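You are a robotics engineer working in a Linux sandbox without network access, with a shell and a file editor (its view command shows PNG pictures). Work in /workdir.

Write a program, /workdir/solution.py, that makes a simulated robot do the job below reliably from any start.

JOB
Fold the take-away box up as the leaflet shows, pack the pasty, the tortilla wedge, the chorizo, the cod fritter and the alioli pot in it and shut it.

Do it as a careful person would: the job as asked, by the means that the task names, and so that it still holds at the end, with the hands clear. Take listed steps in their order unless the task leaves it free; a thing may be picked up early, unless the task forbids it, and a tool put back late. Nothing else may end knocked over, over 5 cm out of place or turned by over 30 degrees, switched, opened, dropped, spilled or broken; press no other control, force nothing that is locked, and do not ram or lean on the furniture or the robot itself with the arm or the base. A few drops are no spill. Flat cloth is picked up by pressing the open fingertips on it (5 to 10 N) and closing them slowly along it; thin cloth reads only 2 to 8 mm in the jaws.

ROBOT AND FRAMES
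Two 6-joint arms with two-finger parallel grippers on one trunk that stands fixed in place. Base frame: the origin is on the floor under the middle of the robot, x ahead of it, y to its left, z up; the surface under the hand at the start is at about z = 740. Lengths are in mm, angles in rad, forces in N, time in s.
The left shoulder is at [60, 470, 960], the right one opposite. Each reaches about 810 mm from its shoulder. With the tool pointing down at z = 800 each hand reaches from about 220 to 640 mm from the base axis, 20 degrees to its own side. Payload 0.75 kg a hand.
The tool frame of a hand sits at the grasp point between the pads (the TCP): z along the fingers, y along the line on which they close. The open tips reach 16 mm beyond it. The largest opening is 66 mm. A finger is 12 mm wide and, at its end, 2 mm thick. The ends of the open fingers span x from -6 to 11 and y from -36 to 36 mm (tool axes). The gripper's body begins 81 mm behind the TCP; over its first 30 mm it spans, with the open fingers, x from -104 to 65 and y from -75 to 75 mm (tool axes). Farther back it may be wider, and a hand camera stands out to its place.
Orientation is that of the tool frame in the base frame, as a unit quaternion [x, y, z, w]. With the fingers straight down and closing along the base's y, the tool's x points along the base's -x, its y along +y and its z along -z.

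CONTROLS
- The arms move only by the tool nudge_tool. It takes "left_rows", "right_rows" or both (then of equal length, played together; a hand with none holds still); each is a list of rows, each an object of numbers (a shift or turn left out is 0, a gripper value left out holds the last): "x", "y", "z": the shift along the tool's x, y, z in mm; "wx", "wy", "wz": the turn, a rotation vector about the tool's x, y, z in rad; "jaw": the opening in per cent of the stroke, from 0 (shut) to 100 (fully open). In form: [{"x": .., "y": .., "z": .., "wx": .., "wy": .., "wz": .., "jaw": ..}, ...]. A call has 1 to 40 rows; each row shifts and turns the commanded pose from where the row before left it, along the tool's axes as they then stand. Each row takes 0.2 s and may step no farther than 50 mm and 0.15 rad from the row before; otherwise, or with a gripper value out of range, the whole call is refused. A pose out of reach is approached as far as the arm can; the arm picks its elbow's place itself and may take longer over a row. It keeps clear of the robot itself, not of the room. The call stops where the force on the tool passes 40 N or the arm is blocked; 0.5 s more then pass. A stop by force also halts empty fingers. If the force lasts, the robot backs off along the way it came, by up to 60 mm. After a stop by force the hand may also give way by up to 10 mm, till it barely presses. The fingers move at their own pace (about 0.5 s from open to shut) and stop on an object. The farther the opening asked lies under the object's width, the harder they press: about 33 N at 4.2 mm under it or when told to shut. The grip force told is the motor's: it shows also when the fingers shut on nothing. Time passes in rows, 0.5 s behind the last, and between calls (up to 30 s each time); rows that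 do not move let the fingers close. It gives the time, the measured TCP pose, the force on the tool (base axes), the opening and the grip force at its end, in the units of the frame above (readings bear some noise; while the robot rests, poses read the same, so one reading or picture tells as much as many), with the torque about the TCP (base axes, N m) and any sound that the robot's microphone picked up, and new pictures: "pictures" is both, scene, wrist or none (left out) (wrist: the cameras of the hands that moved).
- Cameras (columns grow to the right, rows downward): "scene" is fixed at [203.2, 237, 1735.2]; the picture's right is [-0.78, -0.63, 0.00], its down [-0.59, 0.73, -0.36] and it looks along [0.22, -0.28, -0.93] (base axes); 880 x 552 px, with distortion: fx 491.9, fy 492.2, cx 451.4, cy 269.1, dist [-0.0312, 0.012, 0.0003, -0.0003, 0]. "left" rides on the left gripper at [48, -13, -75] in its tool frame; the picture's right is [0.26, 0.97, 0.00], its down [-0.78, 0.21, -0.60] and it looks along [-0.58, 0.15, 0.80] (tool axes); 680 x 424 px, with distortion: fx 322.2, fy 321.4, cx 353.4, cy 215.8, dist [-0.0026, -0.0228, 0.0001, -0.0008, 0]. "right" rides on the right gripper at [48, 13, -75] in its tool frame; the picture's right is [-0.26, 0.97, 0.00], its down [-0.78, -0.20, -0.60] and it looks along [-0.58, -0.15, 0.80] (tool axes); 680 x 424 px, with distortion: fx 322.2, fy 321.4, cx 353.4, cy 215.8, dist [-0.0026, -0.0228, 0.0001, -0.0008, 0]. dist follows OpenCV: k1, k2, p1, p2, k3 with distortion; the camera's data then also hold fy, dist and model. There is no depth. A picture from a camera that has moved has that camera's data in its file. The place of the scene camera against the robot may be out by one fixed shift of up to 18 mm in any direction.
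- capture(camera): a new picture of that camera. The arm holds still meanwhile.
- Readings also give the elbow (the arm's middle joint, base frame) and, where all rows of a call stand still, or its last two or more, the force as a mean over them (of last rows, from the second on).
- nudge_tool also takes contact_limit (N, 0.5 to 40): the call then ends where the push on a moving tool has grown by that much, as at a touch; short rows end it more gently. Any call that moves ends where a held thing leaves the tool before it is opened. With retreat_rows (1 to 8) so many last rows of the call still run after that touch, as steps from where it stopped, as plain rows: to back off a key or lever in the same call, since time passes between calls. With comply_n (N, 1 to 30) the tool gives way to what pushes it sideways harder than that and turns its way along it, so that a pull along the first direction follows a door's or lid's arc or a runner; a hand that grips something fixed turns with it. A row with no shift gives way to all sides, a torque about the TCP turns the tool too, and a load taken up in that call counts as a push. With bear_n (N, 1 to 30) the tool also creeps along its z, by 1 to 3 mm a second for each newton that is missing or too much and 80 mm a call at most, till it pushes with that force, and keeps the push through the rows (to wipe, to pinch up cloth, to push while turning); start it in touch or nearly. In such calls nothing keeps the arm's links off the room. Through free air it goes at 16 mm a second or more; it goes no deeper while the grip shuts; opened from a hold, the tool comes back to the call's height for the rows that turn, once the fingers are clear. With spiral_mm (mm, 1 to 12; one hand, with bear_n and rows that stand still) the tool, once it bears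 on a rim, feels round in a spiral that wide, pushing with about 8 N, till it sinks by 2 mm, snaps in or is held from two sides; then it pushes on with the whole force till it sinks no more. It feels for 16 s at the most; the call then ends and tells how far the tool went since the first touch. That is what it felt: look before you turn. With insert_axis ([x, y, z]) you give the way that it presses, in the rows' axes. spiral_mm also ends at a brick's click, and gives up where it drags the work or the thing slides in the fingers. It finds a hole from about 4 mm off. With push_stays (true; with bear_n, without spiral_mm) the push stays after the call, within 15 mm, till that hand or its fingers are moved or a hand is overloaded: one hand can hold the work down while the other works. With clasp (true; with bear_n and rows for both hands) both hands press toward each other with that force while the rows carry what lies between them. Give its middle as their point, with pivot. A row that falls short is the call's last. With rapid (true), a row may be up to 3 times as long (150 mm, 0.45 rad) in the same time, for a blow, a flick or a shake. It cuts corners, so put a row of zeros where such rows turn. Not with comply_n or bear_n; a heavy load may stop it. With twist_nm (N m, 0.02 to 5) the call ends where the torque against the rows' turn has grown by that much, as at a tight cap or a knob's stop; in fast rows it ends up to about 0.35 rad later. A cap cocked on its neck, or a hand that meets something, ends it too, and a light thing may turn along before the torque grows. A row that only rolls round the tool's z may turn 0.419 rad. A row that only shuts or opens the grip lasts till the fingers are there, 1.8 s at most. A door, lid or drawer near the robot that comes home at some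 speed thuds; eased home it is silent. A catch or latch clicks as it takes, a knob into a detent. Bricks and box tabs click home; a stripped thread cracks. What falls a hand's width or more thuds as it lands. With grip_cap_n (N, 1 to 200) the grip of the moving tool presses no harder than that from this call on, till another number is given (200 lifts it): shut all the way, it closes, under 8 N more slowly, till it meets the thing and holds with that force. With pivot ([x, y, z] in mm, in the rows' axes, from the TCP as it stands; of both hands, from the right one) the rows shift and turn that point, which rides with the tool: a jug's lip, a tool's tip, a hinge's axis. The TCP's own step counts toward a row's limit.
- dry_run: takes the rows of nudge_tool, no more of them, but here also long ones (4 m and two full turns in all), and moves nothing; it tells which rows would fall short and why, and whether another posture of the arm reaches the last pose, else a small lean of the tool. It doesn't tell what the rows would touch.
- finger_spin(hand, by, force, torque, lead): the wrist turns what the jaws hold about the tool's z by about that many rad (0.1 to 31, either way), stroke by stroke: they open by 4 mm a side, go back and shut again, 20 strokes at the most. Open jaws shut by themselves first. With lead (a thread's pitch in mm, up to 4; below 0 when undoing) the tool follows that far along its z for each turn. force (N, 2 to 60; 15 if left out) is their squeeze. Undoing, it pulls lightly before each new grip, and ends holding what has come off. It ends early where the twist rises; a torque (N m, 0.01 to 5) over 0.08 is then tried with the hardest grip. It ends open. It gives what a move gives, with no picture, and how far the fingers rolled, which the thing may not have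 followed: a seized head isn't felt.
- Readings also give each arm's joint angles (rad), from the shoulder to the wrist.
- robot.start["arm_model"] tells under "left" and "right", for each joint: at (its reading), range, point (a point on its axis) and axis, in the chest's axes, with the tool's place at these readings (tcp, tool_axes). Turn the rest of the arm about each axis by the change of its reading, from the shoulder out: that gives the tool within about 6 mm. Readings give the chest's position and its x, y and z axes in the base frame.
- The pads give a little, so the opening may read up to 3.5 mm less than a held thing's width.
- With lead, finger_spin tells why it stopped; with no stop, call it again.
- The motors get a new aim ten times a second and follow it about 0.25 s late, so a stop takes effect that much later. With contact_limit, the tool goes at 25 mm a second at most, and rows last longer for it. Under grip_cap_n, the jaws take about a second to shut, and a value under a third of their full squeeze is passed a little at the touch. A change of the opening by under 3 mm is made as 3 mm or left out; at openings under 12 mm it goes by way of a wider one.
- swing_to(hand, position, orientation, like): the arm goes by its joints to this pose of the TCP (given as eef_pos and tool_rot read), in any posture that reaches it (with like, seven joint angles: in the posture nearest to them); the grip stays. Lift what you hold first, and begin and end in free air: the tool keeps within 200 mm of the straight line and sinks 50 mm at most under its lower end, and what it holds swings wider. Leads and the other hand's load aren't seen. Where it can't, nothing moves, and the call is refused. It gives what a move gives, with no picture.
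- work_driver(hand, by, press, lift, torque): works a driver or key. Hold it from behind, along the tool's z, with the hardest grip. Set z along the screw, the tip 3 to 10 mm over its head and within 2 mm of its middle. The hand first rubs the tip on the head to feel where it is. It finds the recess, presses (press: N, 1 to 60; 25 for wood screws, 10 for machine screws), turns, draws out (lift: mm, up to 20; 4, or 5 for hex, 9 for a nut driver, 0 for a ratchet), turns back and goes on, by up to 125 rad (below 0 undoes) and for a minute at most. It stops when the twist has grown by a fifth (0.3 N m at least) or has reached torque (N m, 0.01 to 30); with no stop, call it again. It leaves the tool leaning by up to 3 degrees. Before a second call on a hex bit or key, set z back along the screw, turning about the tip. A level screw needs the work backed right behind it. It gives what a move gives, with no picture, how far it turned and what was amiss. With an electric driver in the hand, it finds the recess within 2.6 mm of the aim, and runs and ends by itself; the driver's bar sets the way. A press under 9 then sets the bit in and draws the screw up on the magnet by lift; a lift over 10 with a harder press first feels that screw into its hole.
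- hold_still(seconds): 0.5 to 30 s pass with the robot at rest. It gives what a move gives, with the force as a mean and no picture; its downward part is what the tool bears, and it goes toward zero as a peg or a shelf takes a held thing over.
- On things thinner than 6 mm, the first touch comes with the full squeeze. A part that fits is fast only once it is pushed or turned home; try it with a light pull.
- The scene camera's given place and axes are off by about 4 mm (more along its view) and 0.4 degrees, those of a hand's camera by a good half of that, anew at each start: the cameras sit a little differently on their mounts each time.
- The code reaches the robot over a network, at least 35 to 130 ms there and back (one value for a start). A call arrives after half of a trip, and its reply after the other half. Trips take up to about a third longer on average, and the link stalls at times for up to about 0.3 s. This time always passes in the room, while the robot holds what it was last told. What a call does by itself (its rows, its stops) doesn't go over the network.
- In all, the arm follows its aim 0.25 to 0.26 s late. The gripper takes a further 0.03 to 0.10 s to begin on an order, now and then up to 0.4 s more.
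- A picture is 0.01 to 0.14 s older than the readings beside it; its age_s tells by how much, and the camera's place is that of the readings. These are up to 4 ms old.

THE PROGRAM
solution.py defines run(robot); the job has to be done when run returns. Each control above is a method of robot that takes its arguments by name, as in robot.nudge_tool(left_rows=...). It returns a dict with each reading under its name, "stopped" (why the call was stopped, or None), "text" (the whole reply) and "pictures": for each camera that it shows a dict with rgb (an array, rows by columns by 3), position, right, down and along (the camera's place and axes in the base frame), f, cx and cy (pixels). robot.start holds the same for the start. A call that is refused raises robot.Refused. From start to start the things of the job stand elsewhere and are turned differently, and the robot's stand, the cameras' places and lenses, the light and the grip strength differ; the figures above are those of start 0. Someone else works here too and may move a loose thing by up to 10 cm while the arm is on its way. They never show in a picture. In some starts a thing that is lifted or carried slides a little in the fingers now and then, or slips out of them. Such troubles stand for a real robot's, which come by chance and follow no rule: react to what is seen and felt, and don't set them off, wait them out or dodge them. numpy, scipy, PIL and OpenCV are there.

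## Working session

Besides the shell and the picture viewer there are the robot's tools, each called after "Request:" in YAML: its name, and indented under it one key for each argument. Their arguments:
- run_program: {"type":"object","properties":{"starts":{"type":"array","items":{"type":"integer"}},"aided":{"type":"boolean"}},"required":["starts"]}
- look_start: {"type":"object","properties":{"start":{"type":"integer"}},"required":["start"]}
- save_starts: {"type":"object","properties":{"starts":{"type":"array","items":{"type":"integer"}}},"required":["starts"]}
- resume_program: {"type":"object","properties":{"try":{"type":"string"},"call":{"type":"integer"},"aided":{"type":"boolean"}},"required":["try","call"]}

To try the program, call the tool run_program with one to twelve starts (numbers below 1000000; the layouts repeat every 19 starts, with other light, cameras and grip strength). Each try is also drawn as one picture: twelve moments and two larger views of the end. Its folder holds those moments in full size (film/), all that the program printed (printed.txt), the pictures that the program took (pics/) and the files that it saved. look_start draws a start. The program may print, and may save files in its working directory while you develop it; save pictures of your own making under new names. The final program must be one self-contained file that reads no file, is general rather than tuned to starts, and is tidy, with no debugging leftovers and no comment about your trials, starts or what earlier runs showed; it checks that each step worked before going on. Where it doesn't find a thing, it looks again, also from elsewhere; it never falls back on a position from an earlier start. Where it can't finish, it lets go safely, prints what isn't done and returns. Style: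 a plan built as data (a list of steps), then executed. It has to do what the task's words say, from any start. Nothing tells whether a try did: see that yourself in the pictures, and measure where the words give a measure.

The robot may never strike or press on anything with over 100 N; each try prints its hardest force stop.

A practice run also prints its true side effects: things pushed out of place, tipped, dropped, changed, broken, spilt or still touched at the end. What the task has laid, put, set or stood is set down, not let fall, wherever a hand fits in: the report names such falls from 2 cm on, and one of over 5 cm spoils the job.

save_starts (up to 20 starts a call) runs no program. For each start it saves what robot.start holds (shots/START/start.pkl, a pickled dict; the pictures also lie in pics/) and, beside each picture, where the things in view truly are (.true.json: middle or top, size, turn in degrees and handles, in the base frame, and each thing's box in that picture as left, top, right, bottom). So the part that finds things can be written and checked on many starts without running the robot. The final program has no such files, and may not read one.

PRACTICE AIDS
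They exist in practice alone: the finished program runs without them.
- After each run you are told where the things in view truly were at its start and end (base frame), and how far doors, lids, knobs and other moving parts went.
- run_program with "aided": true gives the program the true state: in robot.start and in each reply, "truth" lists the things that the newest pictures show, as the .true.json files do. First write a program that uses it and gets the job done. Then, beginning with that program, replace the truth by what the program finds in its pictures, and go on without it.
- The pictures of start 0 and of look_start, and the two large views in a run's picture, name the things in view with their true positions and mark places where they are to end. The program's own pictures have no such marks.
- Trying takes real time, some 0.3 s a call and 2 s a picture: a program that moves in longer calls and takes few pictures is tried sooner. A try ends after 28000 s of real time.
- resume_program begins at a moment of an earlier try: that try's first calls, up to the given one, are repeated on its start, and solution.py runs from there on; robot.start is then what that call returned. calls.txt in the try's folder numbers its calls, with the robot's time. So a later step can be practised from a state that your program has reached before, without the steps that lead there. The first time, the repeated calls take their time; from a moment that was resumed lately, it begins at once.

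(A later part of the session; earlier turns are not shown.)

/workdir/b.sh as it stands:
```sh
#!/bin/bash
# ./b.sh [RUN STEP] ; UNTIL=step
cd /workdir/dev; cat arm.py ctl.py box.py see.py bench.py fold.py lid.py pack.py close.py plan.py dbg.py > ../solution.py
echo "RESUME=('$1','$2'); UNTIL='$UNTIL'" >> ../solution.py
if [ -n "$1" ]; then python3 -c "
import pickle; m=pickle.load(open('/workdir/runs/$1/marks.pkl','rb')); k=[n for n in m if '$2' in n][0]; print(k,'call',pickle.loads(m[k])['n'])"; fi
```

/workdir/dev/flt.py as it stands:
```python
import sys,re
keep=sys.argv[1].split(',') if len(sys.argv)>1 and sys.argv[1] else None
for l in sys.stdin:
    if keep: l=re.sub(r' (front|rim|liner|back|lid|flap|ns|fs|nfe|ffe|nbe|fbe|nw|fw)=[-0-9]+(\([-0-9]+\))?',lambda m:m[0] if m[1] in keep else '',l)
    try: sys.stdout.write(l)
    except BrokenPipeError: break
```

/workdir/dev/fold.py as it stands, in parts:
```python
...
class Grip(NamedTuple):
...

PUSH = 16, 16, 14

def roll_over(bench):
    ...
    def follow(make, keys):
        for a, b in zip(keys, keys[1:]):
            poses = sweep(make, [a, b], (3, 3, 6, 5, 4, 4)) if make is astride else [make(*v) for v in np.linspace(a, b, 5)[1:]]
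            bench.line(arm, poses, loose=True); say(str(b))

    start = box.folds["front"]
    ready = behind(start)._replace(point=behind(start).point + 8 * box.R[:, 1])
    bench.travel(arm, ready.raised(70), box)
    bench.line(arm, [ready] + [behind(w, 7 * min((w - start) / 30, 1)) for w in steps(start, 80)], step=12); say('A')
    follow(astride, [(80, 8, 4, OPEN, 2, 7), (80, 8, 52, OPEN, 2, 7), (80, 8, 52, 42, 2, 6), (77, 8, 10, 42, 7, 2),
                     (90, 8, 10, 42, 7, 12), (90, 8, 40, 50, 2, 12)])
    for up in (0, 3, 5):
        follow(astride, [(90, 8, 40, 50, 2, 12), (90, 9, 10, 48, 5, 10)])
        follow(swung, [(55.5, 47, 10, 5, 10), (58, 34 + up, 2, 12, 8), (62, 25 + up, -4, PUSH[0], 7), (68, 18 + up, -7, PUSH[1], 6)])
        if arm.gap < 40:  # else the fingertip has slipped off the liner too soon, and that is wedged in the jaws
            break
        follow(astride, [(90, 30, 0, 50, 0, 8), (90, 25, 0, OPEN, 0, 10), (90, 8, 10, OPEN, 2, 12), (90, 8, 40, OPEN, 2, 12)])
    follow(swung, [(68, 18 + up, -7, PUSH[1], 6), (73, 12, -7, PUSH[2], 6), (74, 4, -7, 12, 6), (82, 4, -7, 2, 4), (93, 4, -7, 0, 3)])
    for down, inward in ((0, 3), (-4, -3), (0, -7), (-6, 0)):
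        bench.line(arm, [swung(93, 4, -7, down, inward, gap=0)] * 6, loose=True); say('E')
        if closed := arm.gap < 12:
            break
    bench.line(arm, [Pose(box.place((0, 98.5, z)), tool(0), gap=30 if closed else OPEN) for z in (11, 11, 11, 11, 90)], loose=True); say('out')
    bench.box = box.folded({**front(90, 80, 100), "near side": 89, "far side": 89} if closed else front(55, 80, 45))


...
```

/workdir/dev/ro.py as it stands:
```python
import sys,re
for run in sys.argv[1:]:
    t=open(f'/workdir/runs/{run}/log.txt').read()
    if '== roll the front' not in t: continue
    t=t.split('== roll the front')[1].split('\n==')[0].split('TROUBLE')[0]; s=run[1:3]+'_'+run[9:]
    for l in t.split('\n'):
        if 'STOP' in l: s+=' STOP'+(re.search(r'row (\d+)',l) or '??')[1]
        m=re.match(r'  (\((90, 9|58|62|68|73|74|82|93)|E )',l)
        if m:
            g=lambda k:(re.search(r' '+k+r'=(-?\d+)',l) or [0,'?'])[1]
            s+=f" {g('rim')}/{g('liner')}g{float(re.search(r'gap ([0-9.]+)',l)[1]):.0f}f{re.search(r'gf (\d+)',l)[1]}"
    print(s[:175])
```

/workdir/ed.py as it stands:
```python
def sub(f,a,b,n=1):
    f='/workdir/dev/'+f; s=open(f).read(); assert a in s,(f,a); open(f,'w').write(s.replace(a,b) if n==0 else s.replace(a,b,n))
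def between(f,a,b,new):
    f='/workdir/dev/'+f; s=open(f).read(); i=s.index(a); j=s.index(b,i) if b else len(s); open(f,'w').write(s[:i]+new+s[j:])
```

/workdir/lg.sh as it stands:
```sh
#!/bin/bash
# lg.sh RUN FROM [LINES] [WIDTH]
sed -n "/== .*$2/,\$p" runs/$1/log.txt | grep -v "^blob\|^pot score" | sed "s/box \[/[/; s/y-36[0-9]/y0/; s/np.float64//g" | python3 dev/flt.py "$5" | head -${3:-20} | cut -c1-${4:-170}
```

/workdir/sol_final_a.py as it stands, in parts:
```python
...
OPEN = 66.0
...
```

```bash
cd /workdir; ./lg.sh 094_start107 "roll the front" 22 170; python3 dev/ro.py $(ls runs | grep -E "^(085|086|094)_") | cut -c1-170
```

```text
== roll the front wall over the ears #175 t=533 real=843
  A #177 [399, 292, 741] y-1 t0 flap=7 rim=71 front=74 ffe=89 nfe=88 lid=57 fs=76 ns=77 | gap 66.0 F [ 0  6 -3] gf 1 err [ 1  1 -1]
  (80, 8, 52, 66.0, 2, 7) #178 [399, 292, 742] y-1 t0 flap=7 rim=68 front=75 ffe=89 nfe=88 lid=57 fs=76 ns=77 | gap 66.0 F [-5  1  4] gf 1 err [ 0 -1 -3]
  (80, 8, 52, 42, 2, 6) #179 [399, 291, 741] y-1 t0 flap=7 rim=67 front=77 ffe=90 nfe=89 lid=57 fs=76 ns=77 | gap 42.6 F [-5  1  6] gf 1 err [ 0 -2 -3]
  (77, 8, 10, 42, 7, 2) #180 [399, 291, 741] y-1 t0 flap=7 rim=95 liner=5 front=86 ffe=111 nfe=111 lid=57 fs=92 ns=92 | gap 42.7 F [-6  0  6] gf 1 err [ 0 -5  2]
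  (90, 8, 10, 42, 7, 12) #181 [399, 292, 742] y-1 t0 flap=7 rim=88 liner=4 front=91 ffe=108 nfe=112 lid=57 fs=90 ns=90 | gap 43.1 F [-4  6  0] gf 2 err [ 1 -5  2]
  (90, 8, 40, 50, 2, 12) #182 [399, 291, 742] y-1 t0 flap=7 rim=72 front=91 ffe=96 nfe=103 lid=57 fs=87 ns=84 | gap 50.6 F [-6  3  3] gf 2 err [ 0 -5 -2]
  (90, 9, 10, 48, 5, 10) #183 [399, 291, 741] y-1 t0 flap=7 liner=10 rim=87 front=91 ffe=96 nfe=104 lid=57 fs=89 ns=90 | gap 47.6 F [-1  5  0] gf 0 err [-1 -5 -1]
  (58, 34, 2, 12, 8) #184 [399, 291, 741] y-1 t0 flap=7 liner=36 rim=81 front=91 ffe=97 nfe=101 fs=90 lid=57 ns=92 | gap 44.7 F [-5  5 16] gf 0 err [ 0 -4  0]
  (62, 25, -4, 16, 7) #185 [398, 291, 741] y-1 t0 liner=39 flap=7 front=91 rim=98 ffe=92 nfe=93 fs=90 lid=57 ns=90 | gap 39.9 F [-4  5  7] gf 2 err [-3 -2 -7]
   STOP #186 stopped in row 4 (left hand): the held thing left the tool; the commanded pose is now the measured one
  (68, 18, -7, 16, 6) #190 [396, 293, 742] y-1 t0 flap=8 liner=44 front=87 rim=81 ffe=89 nfe=89 lid=52 fs=88 ns=88 | gap 43.8 F [ 7 -1 -6] gf 28 err [-6 -3 -7]
  (73, 12, -7, 14, 6) #191 [396, 293, 742] y-1 t0 flap=8 liner=51 front=87 rim=80 ffe=89 nfe=89 lid=52 fs=88 ns=88 | gap 41.4 F [-3  1  6] gf 28 err [-7 -4 -5]
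  (74, 4, -7, 12, 6) #192 [396, 293, 741] y-1 t0 flap=8 liner=67 front=89 rim=66 ffe=91 nfe=91 lid=51 fs=87 ns=87 | gap 39.0 F [-9  2 26] gf 27 err [-7 -5  1]
  (82, 4, -7, 2, 4) #193 [400, 293, 742] y-2 t0 flap=8 front=89 liner=104 rim=34 ffe=90 nfe=90 lid=50 fs=85 ns=85 | gap 33.8 F [ 2 -2  0] gf 28 err [-1 -6  2]
  (93, 4, -7, 0, 3) #194 [400, 297, 742] y-2 t0 flap=9 front=89 liner=112 rim=27 ffe=90 nfe=90 lid=46 fs=85 ns=85 | gap 32.5 F [ 6 -5 -2] gf 29 err [-1 -7  2]
  E #195 [400, 298, 742] y-2 t0 flap=9 front=89 liner=113 rim=26 ffe=90 nfe=90 lid=46 fs=85 ns=85 | gap 32.3 F [ 5 -5 -1] gf 28 err [-1 -7  3]
  E #196 [401, 301, 743] y-2 t0 flap=10 front=89 liner=114 rim=24 ffe=90 nfe=90 lid=42 fs=85 ns=85 | gap 32.1 F [ 3 -5  1] gf 28 err [ 0 -4  3]
  E #197 [400, 303, 742] y-2 t0 flap=10 front=90 liner=116 rim=23 ffe=90 nfe=90 lid=39 fs=85 ns=85 | gap 32.0 F [-1 -5  7] gf 27 err [ 0 -2  2]
  E #198 [402, 301, 744] y-2 t0 flap=10 front=89 liner=117 rim=22 ffe=90 nfe=90 lid=44 fs=85 ns=85 | gap 31.8 F [-3  0 -6] gf 27 err [ 1 -4  5]
  out #199 [402, 294, 742] y-2 t0 flap=8 liner=67 rim=43 front=52 nfe=86 ffe=84 lid=49 ns=79 fs=80 | gap 65.7 F [ 0  0 -6] gf 0 err [-1  1  0]
scan front 48 -1;scan ns 80 0;scan fs 80 0;  look #201 344/0 [406.4 296.5] -2.0 d [5.4 2.5] 0.0 back=8(6) lid=48(49) flap=6(8) ns=79(79) fs=80(80) fbe=88(83) ffe=84 nfe=8
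85_10 87/8g47f0 83/33g45f1 98/37g39f4 98/48g36f2 STOP4 98/56g30f3 98/56g30f2 86/75g24f16 70/111g10f23 71/109g9f33
85_13 88/6g47f1 84/30g47f0 98/36g41f1 STOP4 98/48g35f3 98/55g32f4 97/58g30f4 85/77g24f10 69/107g13f10 71/110g9f33
85_20 85/7g48f1 97/17g45f0 99/30g42f2 STOP4 97/50g35f5 STOP4 98/57g30f4 98/57g30f4 84/80g23f8 STOP4 83/97g12f2 83/98g9f33
85_21 89/6g47f2 99/18g44f2 99/35g40f4 99/48g34f3 STOP4 98/56g31f4 98/56g30f2 84/78g24f11 STOP4 71/109g9f28 71/109g9f28
85_22 89/8g48f1 99/19g46f1 98/38g40f5 STOP4 99/50g34f3 STOP4 98/54g31f3 STOP4 97/58g30f2 86/76g24f14 STOP4 82/98g11f2 82/98g9f33
85_24 85/8g49f0 90/24g46f0 99/32g41f2 STOP4 98/47g35f3 STOP4 98/56g31f4 98/56g30f3 86/75g24f14 STOP4 71/109g9f29 71/109g9f28
85_31 85/10g48f0 99/18g45f0 99/34g41f1 99/47g36f2 99/54g31f3 98/54g31f6 95/63g27f20 87/74g24f18 78/88g21f19 72/109g9f21
85_35 88/7g50f1 98/19g44f1 99/35g40f2 STOP4 98/50g34f3 STOP4 98/56g31f4 STOP4 96/60g29f4 STOP4 STOP? 79/87g21f8 STOP4 81/100g9f26 81/100g9f26
85_38 87/8g48f1 86/30g45f0 98/36g41f3 STOP4 98/50g35f3 STOP4 98/57g30f4 98/57g30f3 86/76g24f14 STOP4 STOP? 84/96g12f2 84/96g9f33
85_9 85/8g47f1 84/30g44f2 98/35g40f3 STOP4 98/49g35f3 STOP4 98/55g31f3 98/55g31f7 85/78g24f10 70/107g12f9 71/109g9f33
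86_15 84/7g50f0 85/24g45f0 98/34g41f1 STOP4 98/47g36f3 STOP4 98/56g30f4 96/54g32f12 93/66g26f19 75/94g18f17 71/109g9f21
86_42 84/10g48f1 99/17g46f1 99/31g42f2 99/45g36f3 STOP4 STOP? 98/55g31f4 98/55g31f3 95/63g27f15 73/98g17f22 71/109g9f25
86_44 83/11g48f2 88/25g44f0 98/34g41f2 STOP4 98/49g34f2 STOP4 98/56g31f4 98/56g31f3 90/70g26f19 69/106g14f15 71/109g9f23
86_45 86/9g50f2 99/18g44f1 98/35g41f2 STOP4 98/48g35f3 STOP2 STOP3 98/56g30f4 98/56g30f3 83/80g23f8 69/108g12f10 71/109g9f33
86_46 82/10g48f0 90/23g45f0 98/35g39f4 STOP4 98/48g35f3 STOP4 98/56g31f3 98/56g30f3 85/79g23f7 STOP4 72/108g9f29 72/108g9f29
86_49 86/7g49f0 91/24g46f0 99/34g41f2 99/47g35f2 STOP4 98/56g30f4 STOP4 98/56g30f2 85/77g24f12 STOP4 82/99g9f26 82/99g9f26
86_52 88/7g48f1 82/36g45f0 98/38g40f3 STOP3 STOP2 98/48g35f3 98/54g32f4 STOP3 STOP? 97/56g31f3 90/69g26f16 69/106g13f13 71/109g9f27
86_55 88/7g49f1 98/20g47f1 99/35g40f4 STOP4 99/48g35f2 STOP4 98/56g30f4 98/56g30f3 84/79g24f8 STOP4 STOP? 71/109g9f28 72/108g9f28
86_56 82/11g50f1 98/17g45f1 99/30g42f2 99/47g34f3 STOP4 98/56g31f4 98/56g30f3 84/80g23f7 STOP4 71/109g9f28 72/109g9f28
86_58 87/8g48f0 82/38g44f1 98/38g40f2 STOP4 98/49g35f2 98/56g31f4 98/55g30f6 87/75g24f12 STOP4 82/98g11f2 82/98g9f33
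94_104 85/9g48f3 98/16g45f2 99/34g41f3 STOP4 98/48g35f3 STOP4 98/57g30f3 98/56g30f3 86/75g24f14 STOP4 71/109g9f25 71/109g9f25
94_106 85/10g48f1 88/28g46f1 98/37g42f2 98/47g36f2 STOP4 98/57g30f3 97/59g28f17 96/62g27f13 77/90g20f19 72/108g9f22
94_107 87/10g48f0 81/36g45f0 98/39g40f2 STOP4 81/44g44f28 80/51g41f28 66/67g39f27 34/104g34f28 27/112g32f29 26/113g32f28 24/114g32f28 23/116g32f27 22/117g32f27
94_108 81/9g50f1 91/23g44f1 98/41g33f7 99/46g36f3 STOP4 98/55g31f3 STOP3 98/57g30f2 84/79g24f13 69/107g13f9 71/109g9f33
94_203 86/9g48f1 90/25g45f0 99/36g40f3 STOP4 98/50g34f2 STOP4 98/55g31f4 98/55g30f4 83/80g23f9 STOP4 81/98g11f2 83/98g9f30
94_215 84/9g48f1 89/24g45f0 98/35g41f2 STOP4 98/48g36f2 98/55g31f3 98/54g31f2 94/64g27f18 86/76g24f20 72/109g9f21
94_224 86/8g48f2 99/17g46f1 99/33g41f3 99/45g36f3 98/54g32f3 STOP3 98/58g29f4 89/72g25f15 STOP4 70/108g12f3 71/109g9f28
94_235 86/6g47f1 88/26g44f1 98/35g41f1 STOP4 98/48g35f2 98/55g32f3 98/55g30f3 88/74g24f14 71/109g9f29 71/109g9f32
```

```bash
cd /workdir; python3 - <<'E'
from ed import *
sub('fold.py','PUSH = 16, 16, 14','PUSHES = {0: (24, 26, 14), 3: (12, 10, 10), 5: (12, 10, 10)}')
sub('fold.py','''    for up in (0, 3, 5):
''','''    for up in (0, 3, 5):
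        PUSH = PUSHES[up]
''')
E
UNTIL=click ./b.sh 094_start107 "roll the front"; cat ed.py
```

```text
roll the front wall over the ears call 175
def sub(f,a,b,n=1):
    f='/workdir/dev/'+f; s=open(f).read(); assert a in s,(f,a); open(f,'w').write(s.replace(a,b) if n==0 else s.replace(a,b,n))
def between(f,a,b,new):
    f='/workdir/dev/'+f; s=open(f).read(); i=s.index(a); j=s.index(b,i) if b else len(s); open(f,'w').write(s[:i]+new+s[j:])
```

Request:
resume_program:
  try: "094_start107"
  call: 175
  aided: true

```text
start 107: the program ran to its end; ended at 605 s after 33 calls; force stops 0; side effects: tapas box flap is still touched; picture: runs/096_start107/film.png
truly, at the start (base frame, mm): take-away box middle [494.0, 290.0, 741.0], turned 179.0 degrees; pasty middle [328.0, -255.0, 754.0], turned -86.0 degrees; take-away box inside top [494.0, 288.0, 743.0], turned 179.0 degrees; tortilla wedge middle [390.0, -255.0, 757.0], turned -90.0 degrees; chorizo middle [452.0, -255.0, 756.0], turned -96.0 degrees; cod fritter middle [510.0, -255.0, 758.0], turned -82.0 degrees; alioli pot middle [572.0, -255.0, 759.0], turned -90.0 degrees; take-away box right lid wing middle [379.0, 42.0, 741.0], turned to 0.0 degrees (shut 90.0, open 0.0); take-away box right back ear middle [371.0, 167.0, 741.0], turned to 0.0 degrees (shut 90.0, open 0.0); take-away box lid middle [490.0, 44.0, 741.0], turned to 0.0 degrees (shut 90.0, open 0.0); take-away box back wall middle [492.0, 164.0, 741.0], turned to -0.0 degrees (shut 90.0, open 0.0); black order tray middle [450.0, -255.0, 746.0], turned -90.0 degrees; take-away box right side middle [373.0, 292.0, 741.0], turned to 0.0 degrees (shut 90.0, open 0.0); take-away box lid flap middle [488.0, -72.0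, 741.0], turned to 0.0 degrees (shut 90.0, open 0.0); take-away box left lid wing middle [601.0, 39.0, 741.0], turned to 0.0 degrees (shut 90.0, open 0.0); take-away box left back ear middle [612.0, 163.0, 741.0], turned to 0.0 degrees (shut 90.0, open 0.0)
truly, at the end (base frame, mm): take-away box middle [401.0, 291.0, 742.0], turned 178.0 degrees; pasty middle [328.0, -255.0, 754.0], turned -86.0 degrees; take-away box inside top [401.0, 289.0, 744.0], turned 178.0 degrees; tortilla wedge middle [390.0, -255.0, 757.0], turned -90.0 degrees; chorizo middle [452.0, -255.0, 756.0], turned -96.0 degrees; cod fritter middle [510.0, -255.0, 758.0], turned -82.0 degrees; alioli pot middle [572.0, -255.0, 759.0], turned -90.0 degrees; take-away box lid flap middle [390.0, 26.0, 927.0], turned to 7.0 degrees (shut 90.0, open 0.0); take-away box lid middle [393.0, 88.0, 829.0], turned to 49.4 degrees (shut 90.0, open 0.0); take-away box left lid wing middle [504.0, 82.0, 832.0], turned to 0.0 degrees (shut 90.0, open 0.0); take-away box right lid wing middle [282.0, 91.0, 832.0], turned to 0.0 degrees (shut 90.0, open 0.0); take-away box back wall middle [396.0, 166.0, 746.0], turned to 6.3 degrees (shut 90.0, open 0.0); take-away box left back ear middle [467.0, 187.0, 768.0], turned to 82.5 degrees (shut 90.0, open 0.0); take-away box right back ear middle [327.0, 193.0, 768.0], turned to 84.5 degrees (shut 90.0, open 0.0); take-away box right side middle [304.0, 295.0, 767.0], turned to 88.7 degrees (shut 90.0, open 0.0); take-away box left side middle [498.0, 287.0, 767.0], turned to 88.7 degrees (shut 90.0, open 0.0)
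truly, parts that move: take-away box right lid wing turns from 90 (shut) to 0 (open) degrees: 0 at the start, 0 to 0 on the way, 0 at the end; take-away box right back ear turns from 90 (shut) to 0 (open) degrees: 0 at the start, 0 to 84.7 on the way, 84.5 at the end; take-away box lid turns from 90 (shut) to 0 (open) degrees: 0 at the start, 0 to 57.3 on the way, 49.4 at the end; take-away box back wall turns from 90 (shut) to 0 (open) degrees: -0 at the start, -0 to 6.3 on the way, 6.3 at the end; take-away box right side turns from 90 (shut) to 0 (open) degrees: 0 at the start, 0 to 91.7 on the way, 88.7 at the end; take-away box lid flap turns from 90 (shut) to 0 (open) degrees: 0 at the start, 0 to 8 on the way, 7 at the end; take-away box left lid wing turns from 90 (shut) to 0 (open) degrees: 0 at the start, 0 to 0 on the way, 0 at the end; take-away box left back ear turns from 90 (shut) to 0 (open) degrees: 0 at the start, 0 to 82.8 on the way, 82.5 at the end
real 155 s
```

```bash
cd /workdir; R=$(ls runs | tail -1); python3 dev/ro.py $R; grep -E "TROUBLE|HEARD|==" runs/$R/log.txt
```

```text
96_107 88/8g48f0 82/35g44f0 98/40g40f3 STOP4 98/49g35f3 98/54g32f6 98/55g31f4 84/79g23f10 70/107g12f9 71/109g9f34
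== roll the front wall over the ears #175 t=0 real=0
== click the tabs into their slots #198 t=578 real=104
   HEARD click, click
```

```bash
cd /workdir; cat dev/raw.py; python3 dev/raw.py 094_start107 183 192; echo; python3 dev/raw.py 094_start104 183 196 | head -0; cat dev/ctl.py
```

```text
import pickle,sys,numpy as np
run,a,b=sys.argv[1],int(sys.argv[2]),int(sys.argv[3]); L=pickle.load(open(f'/workdir/runs/{run}/log.pkl','rb'))
for i in range(a,b+1):
    n,k,r=L[i-1]; T={t['name'][14:]:t for t in r.get('truth',[])}; rows=k.get('left_rows')
    print(i,n[:5],'t %.1f'%r['t'],r['left_eef_pos'],'gap',r['left_finger_gap'],'gf',r['left_gripper_force'],'F',np.round(r['left_wrist_force']).astype(int),[T[x]['now'] for x in('front wall','wall top','inner wall') if x in T],'jaw',rows and [round(x.get('jaw',-1)*.66) for x in rows],'STOP' if r.get('stopped') else '')
183 nudge t 554.4 [405.8, 372.9, 799.3] gap 47.6 gf 0.5 F [-1  5  0] [90.7, 86.7, 9.6] jaw [50, 49, 49, 49, 48, 48] 
184 nudge t 555.8 [405.2, 373.3, 787.8] gap 44.7 gf 0.3 F [-5  5 16] [90.8, 81.4, 36.4] jaw [46, 46, 46, 45] 
185 nudge t 557.1 [401.2, 376.1, 774.2] gap 39.9 gf 1.9 F [-4  5  7] [90.6, 98.5, 38.8] jaw [44, 43, 42, 41] 
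186 nudge t 559.3 [399.2, 379.3, 766.5] gap 43.8 gf 28.3 F [2 0 0] [86.8, 81.8, 43.7] jaw [39, 38, 37, 36] STOP
187 swing t 560.1 [399.3, 379.2, 766.5] gap 43.8 gf 28.3 F [ 0  1 -3] [86.8, 81.7, 43.7] jaw None 
188 swing t 560.9 [399.4, 379.4, 766.4] gap 43.8 gf 28.1 F [ 5 -2 -3] [86.8, 81.6, 43.9] jaw None 
189 nudge t 561.9 [399.5, 379.6, 766.4] gap 43.8 gf 28.3 F [ 5 -2 -1] [86.8, 81.6, 44.1] jaw None 
190 nudge t 562.6 [397.3, 378.3, 766.9] gap 43.8 gf 28.3 F [ 7 -1 -6] [86.7, 81.3, 44.1] jaw [36] 
191 nudge t 564.5 [397.0, 379.7, 762.8] gap 41.4 gf 28.2 F [-3  1  6] [86.9, 80.3, 50.6] jaw [34, 33, 32, 31] 
192 nudge t 565.9 [397.0, 379.4, 761.2] gap 39.0 gf 27.1 F [-9  2 26] [89.0, 65.9, 67.1] jaw [31, 30, 30, 30] 



STAND = vec(-400, -900, 0), vec(170, 900, 833)
FOOD_TOP = TABLE + 37


class Rig:
    """The robot: moves its arms and takes its pictures."""

    def __init__(self, robot):
        self.robot = robot
        self.arms = {side: Arm(side, robot.start) for side in ("left", "right")}
        self.left, self.right = self.arms.values()
        self.reply, self.clicks = robot.start, 0
        self.far = 590.0  # the table is known to be free up to this x, and the leaflet behind it leans back
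        self.tray = -80.0  # the food stands to the right of this y

    def call(self, name, **arguments):
        try:
            self.reply = getattr(self.robot, name)(**arguments)
        except self.robot.Refused as refusal:
            raise Trouble(f"the robot refuses: {refusal}") from None
        self.clicks += str(self.reply.get("heard")).count("click")
        for arm in self.arms.values():
            arm.read(self.reply)
        return self.reply

    def anchor(self, arm):
        """Gives the arm an absolute command where it stands, so that the rows have a known origin."""
        q = arm.q - sum(arm.lag(arm.q)) / 2
        p, R = arm.forward(q)
        like = np.insert(q * arm.signs, 2, 0.0)
        self.call("swing_to", hand=arm.side, position=p.tolist(), like=like.tolist(),
                  orientation=Rotation.from_matrix(R).as_quat().tolist())
        arm.take_command(q)

    def play(self, paths, loose=False, **options):
        """Runs each arm along its path of (joint readings, point that pushes, push, opening).

        With loose, it is no mishap that the card slips from between the fingers.
        """
        first, last = 0, len(next(iter(paths.values())))
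        while first < last:
            rows, marks = {arm: [] for arm in paths}, []
            while first < last and len(marks) < 37:
                commands = {arm: arm.plan(*path[first][:3]) for arm, path in paths.items()}
                sizes = [np.linalg.norm(arm.step(command), axis=1) / (47, 0.14) for arm, command in commands.items()]
                count = int(np.max(sizes)) + 1
                for arm, command in commands.items():
                    rows[arm] += [arm.row(q, paths[arm][first][3]) for q in np.linspace(arm.command, command, count + 1)[1:]]
                marks += [first] * count
                first += 1
            reply = self.call("nudge_tool", **{arm.side + "_rows": rows[arm] for arm in paths}, **options)
            stop = reply["stopped"] or next((reply[key] for key in reply if "out of reach" in key), None)
            if not stop:
                continue
            idle = {arm: [(arm.aim, arm.pushed_at, arm.push, None)] * 2 for arm in self.arms.values() if arm not in paths}
            for arm in self.arms.values():  # a stop drops the commands of both arms
                self.anchor(arm)
            if idle:
                self.play(idle, loose=True)
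            if not (loose and "left the tool" in stop):
                raise Trouble(stop)
            row = re.search(r"row (\d+)", stop)
            first = marks[min(int(row[1]), len(marks)) - 1 if row else 0]

    def together(self, moves, step=20.0, **options):
        """Moves each tool straight through its poses, in step with the other."""
        paths = {arm: [] for arm in moves}
        now = {arm: (*arm.pose(arm.aim), arm.push) for arm in moves}
        for poses in zip(*moves.values()):
            count = 1
            for (p, R, before), (target, Q, local, _, push) in zip(now.values(), poses):
                count = max(count, np.linalg.norm(target - p - R @ local) / step, np.linalg.norm(push - before) / 7,
                            np.linalg.norm(turn_vector(R.T @ Q)) * max(150 / step, 9))
            count = int(np.ceil(count))
            for arm, (target, Q, local, gap, push) in zip(moves, poses):
                p, R, before = now[arm]
                start, swing = p + R @ local, turn_vector(R.T @ Q)
                for t in np.arange(1, count + 1) / count:
                    S, point, force = R @ turn(swing * t), start + (target - start) * t, before + (push - before) * t
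                    q = arm.reach(point - S @ local, S)
                    paths[arm].append((q, point, force, gap))
                now[arm] = target - Q @ local, Q, push
        self.play(paths, **options)

    def line(self, arm, poses, **options):
        self.together({arm: poses}, **options)

    def clearance(self, arm, gap, box, fingers=True):
        """A function that tells, for a list of postures, how far the arm keeps from all that is known to be there."""
        other = self.right if arm is self.left else self.left
        middles, radii = other.balls(other.q, other.gap)
        card = box.distances() if box else None

        def measure(postures):
            points, sizes = map(np.concatenate, zip(*(arm.balls(q, gap) for q in postures)))
            behind = np.maximum(self.far - points[:, 0] + 0.36 * (points[:, 2] - TABLE), self.tray - points[:, 1])
            rooms = [points[:, 2] - TABLE, behind * 0.94,
                     block_distance(points, *STAND), block_distance(points, vec(200, -450, 0), vec(700, self.tray, FOOD_TOP)),
                     (np.linalg.norm(points[:, None] - middles, axis=2) - radii).min(1),
                     block_distance(points, arm.shoulder - 130 * EZ, arm.shoulder + 30 * EZ) - 100]
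            room = np.min(rooms + ([card(points)] if card else []), 0) - sizes
            return room.reshape(len(postures), -1)[:, 0 if fingers else 8:].min(1)

        return measure

    def ease(self, arm, poses):
        """How far these poses keep from the arm's limits and from obstacles: 1 is ample, and under 0 won't do."""
        path = [arm.posture(pose) for pose in poses]
        if any(q is None for q in path):
            return -np.inf
        q = np.array(path)
        limits = np.minimum(q - JOINT_RANGE[:, 0], JOINT_RANGE[:, 1] - q).min()
        return min(limits / 0.2, (q[:, 2].min() - 0.35) / 0.2, (q[:, 4].min() - 0.15) / 0.3,
                   (0.8 - np.abs(np.diff(q, axis=0)).max(initial=0)) / 0.3, self.clearance(arm, 30, None, False)(q).min() / 20)

    def travel(self, arm, pose, box):
        """Goes through free air, joint by joint evenly, and by way of other postures where something is in the way."""
        start, goal = arm.aim, arm.reach(pose.point - pose.axes @ pose.local, pose.axes)
        measure = self.clearance(arm, max(arm.gap, pose.gap or 0), box)
        ends = measure([start, goal])

        def postures(vias):
            corners, path = [start, *vias, goal], []
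            for a, b in zip(corners, corners[1:]):
                count = int(np.ceil(max(np.abs(b - a)[:3].sum() / 0.07, np.abs(b - a)[3:].sum() / 0.1, 1)))
                path += list(np.linspace(a, b, count + 1)[1:])
            return path

        def shortfall(path):
            rows = np.arange(1, len(path) + 1)
            wanted = np.minimum(np.minimum(ends[0] - 2 + 2 * rows, ends[1] - 2 + 2 * (len(path) - rows)), 35)
            return (wanted - measure(path)).max()

        def drawn(q):
            p, R = arm.pose(q)
            ways = [arm.solve(p + up * EZ - back * R[:, 2], R) for up, back in ((50, 0), (110, 0), (0, 60), (170, 0))]
            return [way for way in ways if way is not None] + [q - lift * vec(0, 1, 0, 0, 0, 0) for lift in (0.2, 0.4)]

        firsts, lasts = drawn(start), drawn(goal)
        routes = [[]] + [[q] for q in firsts + lasts] + [[a, b] for a in firsts for b in lasts]
        routes += [[a, (a + b) / 2 - vec(0, lift, 0, 0, 0, 0), b] for a in firsts for b in lasts for lift in (0.25, 0.5)]
        best, least = None, np.inf
        for path in sorted(map(postures, routes), key=len):
            short = shortfall(path) if np.min(path, 0)[1] > -1.2 else np.inf
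            if short < least:
                best, least = path, short
            if least <= 0:
                break
        if least > 25:
            raise Trouble(f"the {arm.side} hand finds no free way")
        self.play({arm: [(q, None, np.zeros(3), pose.gap) for q in best]})Exception ignored on flushing sys.stdout:
BrokenPipeError: [Errno 32] Broken pipe
```

```bash
cd /workdir; python3 - <<'E'
from ed import *
sub('fold.py','PUSHES = {0: (24, 26, 14), 3: (12, 10, 10), 5: (12, 10, 10)}','PUSHES = {-7: (16, 16, 14), 3: (16, 16, 14), 5: (12, 10, 10)}')
sub('fold.py','for up in (0, 3, 5):','for up in (-7, 3, 5):')
E
UNTIL=click ./b.sh 094_start107 "roll the front"
```

```text
roll the front wall over the ears call 175
```

Request:
resume_program:
  try: "094_start107"
  call: 175
  aided: true

```text
start 107: the program ran to its end; ended at 765 s after 134 calls; force stops 1, the hardest at 40 N; side effects: none; picture: runs/097_start107/film.png
truly, at the start (base frame, mm): take-away box middle [494.0, 290.0, 741.0], turned 179.0 degrees; pasty middle [328.0, -255.0, 754.0], turned -86.0 degrees; take-away box inside top [494.0, 288.0, 743.0], turned 179.0 degrees; tortilla wedge middle [390.0, -255.0, 757.0], turned -90.0 degrees; chorizo middle [452.0, -255.0, 756.0], turned -96.0 degrees; cod fritter middle [510.0, -255.0, 758.0], turned -82.0 degrees; alioli pot middle [572.0, -255.0, 759.0], turned -90.0 degrees; take-away box right lid wing middle [379.0, 42.0, 741.0], turned to 0.0 degrees (shut 90.0, open 0.0); take-away box right back ear middle [371.0, 167.0, 741.0], turned to 0.0 degrees (shut 90.0, open 0.0); take-away box lid middle [490.0, 44.0, 741.0], turned to 0.0 degrees (shut 90.0, open 0.0); take-away box back wall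 middle [492.0, 164.0, 741.0], turned to -0.0 degrees (shut 90.0, open 0.0); black order tray middle [450.0, -255.0, 746.0], turned -90.0 degrees; take-away box right side middle [373.0, 292.0, 741.0], turned to 0.0 degrees (shut 90.0, open 0.0); take-away box lid flap middle [488.0, -72.0, 741.0], turned to 0.0 degrees (shut 90.0, open 0.0); take-away box left lid wing middle [601.0, 39.0, 741.0], turned to 0.0 degrees (shut 90.0, open 0.0); take-away box left back ear middle [612.0, 163.0, 741.0], turned to 0.0 degrees (shut 90.0, open 0.0)
truly, at the end (base frame, mm): take-away box middle [401.0, 309.0, 742.0], turned 178.0 degrees; pasty middle [328.0, -255.0, 754.0], turned -86.0 degrees; take-away box inside top [401.0, 307.0, 744.0], turned 178.0 degrees; tortilla wedge middle [390.0, -255.0, 757.0], turned -90.0 degrees; chorizo middle [452.0, -255.0, 756.0], turned -96.0 degrees; cod fritter middle [510.0, -255.0, 758.0], turned -82.0 degrees; alioli pot middle [572.0, -255.0, 759.0], turned -90.0 degrees; take-away box lid flap middle [391.0, -41.0, 813.0], turned to 0.7 degrees (shut 90.0, open 0.0); take-away box lid middle [394.0, 68.0, 774.0], turned to 21.6 degrees (shut 90.0, open 0.0); take-away box left lid wing middle [505.0, 62.0, 775.0], turned to 0.0 degrees (shut 90.0, open 0.0); take-away box right lid wing middle [283.0, 68.0, 775.0], turned to 0.0 degrees (shut 90.0, open 0.0); take-away box left back ear middle [473.0, 205.0, 772.0], turned to 82.2 degrees (shut 90.0, open 0.0); take-away box right back ear middle [324.0, 210.0, 772.0], turned to 84.2 degrees (shut 90.0, open 0.0); take-away box left side middle [502.0, 306.0, 766.0], turned to 79.4 degrees (shut 90.0, open 0.0); take-away box back wall middle [398.0, 183.0, 742.0], turned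 to -2.4 degrees (shut 90.0, open 0.0); take-away box inner wall middle [404.0, 421.0, 797.0], turned to 71.4 degrees (shut 90.0, open 0.0)
truly, parts that move: take-away box right lid wing turns from 90 (shut) to 0 (open) degrees: 0 at the start, 0 to 0 on the way, 0 at the end; take-away box right back ear turns from 90 (shut) to 0 (open) degrees: 0 at the start, 0 to 84.7 on the way, 84.2 at the end; take-away box lid turns from 90 (shut) to 0 (open) degrees: 0 at the start, 0 to 59.6 on the way, 21.6 at the end; take-away box back wall turns from 90 (shut) to 0 (open) degrees: -0 at the start, -2.4 to 6.8 on the way, -2.4 at the end; take-away box right side turns from 90 (shut) to 0 (open) degrees: 0 at the start, 0 to 91.6 on the way, 79 at the end; take-away box lid flap turns from 90 (shut) to 0 (open) degrees: 0 at the start, 0 to 11.6 on the way, 0.7 at the end; take-away box left lid wing turns from 90 (shut) to 0 (open) degrees: 0 at the start, 0 to 0 on the way, 0 at the end; take-away box left back ear turns from 90 (shut) to 0 (open) degrees: 0 at the start, 0 to 82.8 on the way, 82.2 at the end
Trying to roll the front wall over the ears: the front stands at 44 degrees.
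Trying to roll the front wall over the ears: the front stands at 40 degrees.
Trying to roll the front wall over the ears: stopped in row 4 (left hand): the force on the tool passed its limit at 40 N (the readings are from after the stop); the commanded pose is now the measured one.
Trying to roll the front wall over the ears: the front stands at 41 degrees.
roll the front wall over the ears | the front stands at 44 degrees; the front stands at 40 degrees; stopped in row 4 (left hand): the force on the tool passed its; the front stands at 41 degrees;
GAVE UP
real 525 s
```

```bash
cd /workdir; R=$(ls runs | tail -1); python3 dev/ro.py $R; grep -E "TROUBLE|HEARD|==" runs/$R/log.txt
```

```text
97_107 88/8g49f0 97/29g46f10 STOP4 97/40g41f4 STOP4 97/48g36f3 STOP4 51/93g33f14 47/97g32f16 32/114g29f30 31/116g29f28 30/117g29f28 29/117g29f28 28/119g28f27 23/124g28f32
== roll the front wall over the ears #175 t=0 real=0
TROUBLE the front stands at 44 degrees
TROUBLE the front stands at 40 degrees
TROUBLE stopped in row 4 (left hand): the force on the tool passed its limit at 40 N (the readings are from after the stop); the commanded pose is now the measured one
TROUBLE the front stands at 41 degrees
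```

```bash
cd /workdir; ./lg.sh 097_start107 "roll the front" 24 180; python3 dev/raw.py 097_start107 9 27 2>&1 | cut -c1-170
```

```text
== roll the front wall over the ears #175 t=0 real=0
  A #177 [400, 292, 741] y-1 t0 flap=7 rim=70 front=75 ffe=90 nfe=89 lid=57 fs=76 ns=77 | gap 66.0 F [-2  5 -3] gf 1 err [ 1  0 -1]
  (80, 8, 52, 66.0, 2, 7) #178 [399, 291, 741] y-1 t0 flap=7 rim=68 front=76 ffe=89 nfe=88 lid=57 fs=76 ns=77 | gap 66.0 F [-6  2  4] gf 1 err [-1 -2 -3]
  (80, 8, 52, 42, 2, 6) #179 [399, 291, 742] y-1 t0 flap=7 rim=66 front=78 ffe=91 nfe=90 lid=57 fs=76 ns=77 | gap 41.7 F [-4  0  4] gf 1 err [-1 -3 -3]
  (77, 8, 10, 42, 7, 2) #180 [399, 291, 741] y-1 t0 flap=7 rim=94 liner=5 front=86 ffe=111 nfe=112 lid=57 fs=92 ns=92 | gap 41.8 F [-3  1  7] gf 1 err [ 0 -5  2]
  (90, 8, 10, 42, 7, 12) #181 [399, 291, 742] y-1 t0 flap=7 rim=89 liner=3 front=91 ffe=108 nfe=111 lid=57 fs=90 ns=90 | gap 42.2 F [-1  6  2] gf 2 err [ 1 -4  2]
  (90, 8, 40, 50, 2, 12) #182 [400, 291, 742] y-1 t0 flap=7 rim=72 front=91 ffe=95 nfe=103 lid=57 fs=87 ns=85 | gap 49.5 F [-6  4  3] gf 2 err [ 0 -4 -2]
  (90, 9, 10, 48, 5, 10) #183 [398, 291, 741] y0 t0 flap=7 liner=8 rim=88 front=91 ffe=95 nfe=104 lid=57 fs=89 ns=90 | gap 49.2 F [-2  4 -1] gf 0 err [-1 -5 -1]
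  (58, 27, 2, 12, 8) #184 [399, 291, 741] y-1 t0 liner=29 flap=7 rim=97 front=90 ffe=91 nfe=91 fs=90 lid=57 ns=90 | gap 46.0 F [-5  7  6] gf 10 err [-2 -4 -5]
   STOP #185 stopped in row 4 (left hand): the held thing left the tool; the commanded pose is now the measured one
  (62, 18, -4, 16, 7) #189 [396, 291, 742] y-1 t0 liner=40 flap=7 front=88 rim=97 ffe=90 nfe=90 fs=90 lid=53 ns=90 | gap 40.6 F [ 8  0 -6] gf 4 err [-6 -2 -7]
   STOP #190 stopped in row 4 (left hand): the held thing left the tool; the commanded pose is now the measured one
  (68, 11, -7, 16, 6) #194 [396, 292, 741] y-1 t0 liner=48 flap=8 front=90 rim=97 ffe=90 nfe=90 lid=54 fs=90 ns=90 | gap 36.2 F [ 4  2 10] gf 3 err [-5 -2 -6]
   STOP #195 stopped in row 4 (left hand): the held thing left the tool; the commanded pose is now the measured one
  (73, 12, -7, 14, 6) #199 [397, 293, 742] y-1 t0 flap=8 liner=93 front=88 rim=51 ffe=90 nfe=90 lid=53 fs=86 ns=86 | gap 32.9 F [-1  2  1] gf 14 err [-5 -2 -6]
  (74, 4, -7, 12, 6) #200 [397, 292, 741] y-1 t0 flap=8 liner=97 front=89 rim=47 ffe=91 nfe=91 lid=52 fs=86 ns=86 | gap 32.3 F [-8  2 26] gf 16 err [-4 -3  1]
  (82, 4, -7, 2, 4) #201 [400, 292, 742] y-2 t0 flap=8 front=89 liner=114 rim=32 ffe=90 nfe=90 lid=53 fs=86 ns=86 | gap 29.1 F [ 6 -3  1] gf 30 err [-1 -6  1]
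  (93, 4, -7, 0, 3) #202 [400, 296, 742] y-2 t0 flap=9 front=89 liner=116 rim=31 ffe=90 nfe=90 lid=48 fs=86 ns=86 | gap 28.8 F [ 7 -4 -1] gf 28 err [-1 -7  2]
  E #203 [400, 296, 742] y-2 t0 flap=9 front=89 liner=117 rim=30 ffe=90 nfe=90 lid=47 fs=86 ns=86 | gap 28.6 F [ 5 -2 -2] gf 28 err [-1 -7  2]
  E #204 [400, 300, 743] y-2 t0 flap=10 front=90 liner=117 rim=29 ffe=90 nfe=90 lid=43 fs=86 ns=86 | gap 28.6 F [ 3 -4 -1] gf 28 err [ 0 -3  3]
  E #205 [399, 302, 742] y-2 t0 flap=10 front=90 liner=119 rim=28 ffe=90 nfe=90 lid=40 fs=86 ns=86 | gap 28.4 F [ 3 -5  7] gf 27 err [-1 -1  2]
  E #206 [403, 299, 744] y-2 t1 flap=10 front=90 liner=124 rim=23 ffe=90 nfe=90 lid=45 fs=86 ns=86 | gap 27.6 F [-1  0 -4] gf 32 err [ 2 -4  3]
  out #207 [402, 294, 742] y-2 t0 flap=8 liner=68 rim=43 front=52 nfe=86 ffe=84 lid=48 ns=81 fs=82 | gap 65.6 F [ 1 -1 -6] gf 0 err [0 1 0]
scan front 48 -1;scan ns 80 -7;scan fs 80 -1;  look #209 346/0 [406.3 296.4] -1.8 d [4.3 2.4] 0.2 back=9(7) lid=46(48) flap=7(8) ns=81(81) fs=81(82) fbe=88(82) ffe=84 nfe=87 nbe=91
9 nudge t 555.3 [402.9, 372.9, 776.5] gap 46.0 gf 9.7 F [-5  7  6] [89.8, 96.7, 29.0] jaw [46, 46, 46, 45] 
10 nudge t 557.2 [400.9, 376.7, 766.3] gap 40.5 gf 3.3 F [ 3 -2  0] [88.2, 97.5, 39.7] jaw [44, 43, 42, 41] STOP
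11 swing t 558.0 [400.7, 377.0, 766.3] gap 40.5 gf 3.3 F [-2  0 -3] [88.1, 97.5, 39.6] jaw None 
12 swing t 558.7 [400.5, 377.1, 766.4] gap 40.5 gf 2.5 F [-1  0 -2] [88.1, 97.5, 39.6] jaw None 
13 nudge t 559.7 [400.5, 377.2, 766.5] gap 40.5 gf 3.4 F [-2  0 -1] [88.1, 97.4, 39.6] jaw None 
14 nudge t 560.5 [398.3, 376.1, 767.1] gap 40.6 gf 3.9 F [ 8  0 -6] [88.1, 97.4, 39.5] jaw [41] 
15 nudge t 562.5 [397.6, 378.7, 761.5] gap 36.3 gf 2.0 F [ 2 -2  0] [90.0, 97.0, 47.7] jaw [39, 38, 37, 36] STOP
16 swing t 563.8 [397.6, 381.0, 761.7] gap 28.5 gf 8.4 F [ 2  1 -1] [90.2, 97.5, 59.0] jaw None 
17 swing t 564.5 [398.2, 379.8, 761.5] gap 35.9 gf 1.9 F [2 0 0] [90.0, 96.9, 48.5] jaw None 
18 nudge t 565.5 [398.2, 379.8, 761.5] gap 36.0 gf 1.0 F [2 0 0] [90.0, 96.9, 48.4] jaw None 
19 nudge t 566.3 [398.3, 379.8, 761.1] gap 36.2 gf 2.8 F [ 4  2 10] [90.0, 96.9, 47.9] jaw [36] 
20 nudge t 568.4 [398.1, 381.7, 762.2] gap 36.4 gf 29.2 F [4 1 1] [88.6, 70.2, 69.6] jaw [34, 33, 32, 31] STOP
21 swing t 569.7 [398.9, 383.4, 762.2] gap 32.9 gf 14.4 F [1 1 0] [88.5, 50.9, 93.1] jaw None 
22 swing t 570.5 [398.9, 383.4, 762.2] gap 32.9 gf 13.7 F [1 0 0] [88.5, 50.9, 93.1] jaw None 
23 nudge t 571.5 [398.8, 383.0, 762.2] gap 32.9 gf 14.0 F [1 0 0] [88.5, 50.9, 93.1] jaw None 
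24 nudge t 572.3 [398.6, 382.4, 762.4] gap 32.9 gf 14.0 F [-1  2  1] [88.5, 50.9, 93.1] jaw [31] 
25 nudge t 574.2 [399.9, 382.0, 760.7] gap 32.3 gf 16.0 F [-8  2 26] [89.4, 47.1, 96.8] jaw [31, 30, 30, 30] 
26 nudge t 575.6 [402.6, 382.8, 760.7] gap 29.1 gf 30.2 F [ 6 -3  1] [89.3, 32.5, 114.1] jaw [28, 26, 24, 22] 
27 nudge t 577.0 [402.9, 387.1, 760.5] gap 28.8 gf 28.2 F [ 7 -4 -1] [89.4, 31.2, 115.5] jaw [19, 17, 14, 11] 
```

```bash
cd /workdir; python3 - <<'E'
from ed import *
sub('fold.py','''PUSHES = {-7: (16, 16, 14), 3: (16, 16, 14), 5: (12, 10, 10)}


''','')
between('fold.py','    for up in (-7, 3, 5):','    for down, inward in ((0, 3)','''    halfway = 68, 21, -7, 14, 6
    for n in range(3):
        follow(astride, [(90, 8, 40, 50, 2, 12), (90, 9, 10, 48, 5, 10)])
        follow(swung, [(55.5, 47, 10, 5, 10), (58, 34, 2, 12, 8), (62, 26, -4, 16, 7), halfway])
        if arm.gap < 40 and n:  # else the fingertip has slipped off the liner too soon, and that is wedged in the jaws
            break
        follow(astride, [(90, 30, 0, 50, 0, 8), (90, 25, 0, OPEN, 0, 10), (90, 8, 10, OPEN, 2, 12), (90, 8, 40, OPEN, 2, 12)])
    follow(swung, [halfway, (73, 14, -7, 12, 6), (74, 4, -7, 12, 6), (82, 4, -7, 2, 4), (93, 4, -7, 0, 3)])
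''')
E
UNTIL=click ./b.sh 094_start107 "roll the front"
```

```text
roll the front wall over the ears call 175
```

Request:
resume_program:
  try: "094_start107"
  call: 175
  aided: true

```text
start 107: the program ran to its end; ended at 855 s after 187 calls; force stops 1, the hardest at 40 N; side effects: none; picture: runs/098_start107/film.png
truly, at the start (base frame, mm): take-away box middle [494.0, 290.0, 741.0], turned 179.0 degrees; pasty middle [328.0, -255.0, 754.0], turned -86.0 degrees; take-away box inside top [494.0, 288.0, 743.0], turned 179.0 degrees; tortilla wedge middle [390.0, -255.0, 757.0], turned -90.0 degrees; chorizo middle [452.0, -255.0, 756.0], turned -96.0 degrees; cod fritter middle [510.0, -255.0, 758.0], turned -82.0 degrees; alioli pot middle [572.0, -255.0, 759.0], turned -90.0 degrees; take-away box right lid wing middle [379.0, 42.0, 741.0], turned to 0.0 degrees (shut 90.0, open 0.0); take-away box right back ear middle [371.0, 167.0, 741.0], turned to 0.0 degrees (shut 90.0, open 0.0); take-away box lid middle [490.0, 44.0, 741.0], turned to 0.0 degrees (shut 90.0, open 0.0); take-away box back wall middle [492.0, 164.0, 741.0], turned to -0.0 degrees (shut 90.0, open 0.0); black order tray middle [450.0, -255.0, 746.0], turned -90.0 degrees; take-away box right side middle [373.0, 292.0, 741.0], turned to 0.0 degrees (shut 90.0, open 0.0); take-away box lid flap middle [488.0, -72.0, 741.0], turned to 0.0 degrees (shut 90.0, open 0.0); take-away box left lid wing middle [601.0, 39.0, 741.0], turned to 0.0 degrees (shut 90.0, open 0.0); take-away box left back ear middle [612.0, 163.0, 741.0], turned to 0.0 degrees (shut 90.0, open 0.0)
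truly, at the end (base frame, mm): take-away box middle [403.0, 307.0, 742.0], turned 178.0 degrees; pasty middle [328.0, -255.0, 754.0], turned -86.0 degrees; take-away box inside top [403.0, 305.0, 744.0], turned 178.0 degrees; tortilla wedge middle [390.0, -255.0, 757.0], turned -90.0 degrees; chorizo middle [452.0, -255.0, 756.0], turned -96.0 degrees; cod fritter middle [510.0, -255.0, 758.0], turned -82.0 degrees; alioli pot middle [572.0, -255.0, 759.0], turned -90.0 degrees; take-away box inner wall middle [406.0, 417.0, 796.0], turned to 70.4 degrees (shut 90.0, open 0.0); take-away box front wall middle [406.0, 423.0, 761.0], turned to 52.3 degrees (shut 90.0, open 0.0); take-away box left front ear middle [478.0, 406.0, 770.0], turned to 83.5 degrees (shut 90.0, open 0.0); take-away box right front ear middle [333.0, 411.0, 771.0], turned to 84.1 degrees (shut 90.0, open 0.0); take-away box left side middle [503.0, 304.0, 766.0], turned to 79.4 degrees (shut 90.0, open 0.0); take-away box right side middle [301.0, 310.0, 766.0], turned to 79.0 degrees (shut 90.0, open 0.0); take-away box lid flap middle [392.0, -41.0, 816.0], turned to 2.1 degrees (shut 90.0, open 0.0); take-away box left back ear middle [474.0, 203.0, 772.0], turned to 82.1 degrees (shut 90.0, open 0.0); take-away box right back ear middle [325.0, 209.0, 772.0], turned to 84.0 degrees (shut 90.0, open 0.0)
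truly, parts that move: take-away box right lid wing turns from 90 (shut) to 0 (open) degrees: 0 at the start, 0 to 0 on the way, 0 at the end; take-away box right back ear turns from 90 (shut) to 0 (open) degrees: 0 at the start, 0 to 84.7 on the way, 84 at the end; take-away box lid turns from 90 (shut) to 0 (open) degrees: 0 at the start, 0 to 61.3 on the way, 42.6 at the end; take-away box back wall turns from 90 (shut) to 0 (open) degrees: -0 at the start, -0 to 6.5 on the way, 6.2 at the end; take-away box right side turns from 90 (shut) to 0 (open) degrees: 0 at the start, 0 to 92 on the way, 79 at the end; take-away box lid flap turns from 90 (shut) to 0 (open) degrees: 0 at the start, 0 to 15 on the way, 2.1 at the end; take-away box left lid wing turns from 90 (shut) to 0 (open) degrees: 0 at the start, 0 to 0 on the way, 0 at the end; take-away box left back ear turns from 90 (shut) to 0 (open) degrees: 0 at the start, 0 to 82.8 on the way, 82.1 at the end
Trying to roll the front wall over the ears: the front stands at 46 degrees.
Trying to roll the front wall over the ears: the front stands at 43 degrees.
Trying to roll the front wall over the ears: the front stands at 44 degrees.
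Trying to roll the front wall over the ears: stopped in row 4 (left hand): the force on the tool passed its limit at 40 N (the readings are from after the stop); the commanded pose is now the measured one.
roll the front wall over the ears | the front stands at 46 degrees; the front stands at 43 degrees; the front stands at 44 degrees; stopped in row 4 (left hand): the force on the tool passed its;
GAVE UP
real 758 s
```

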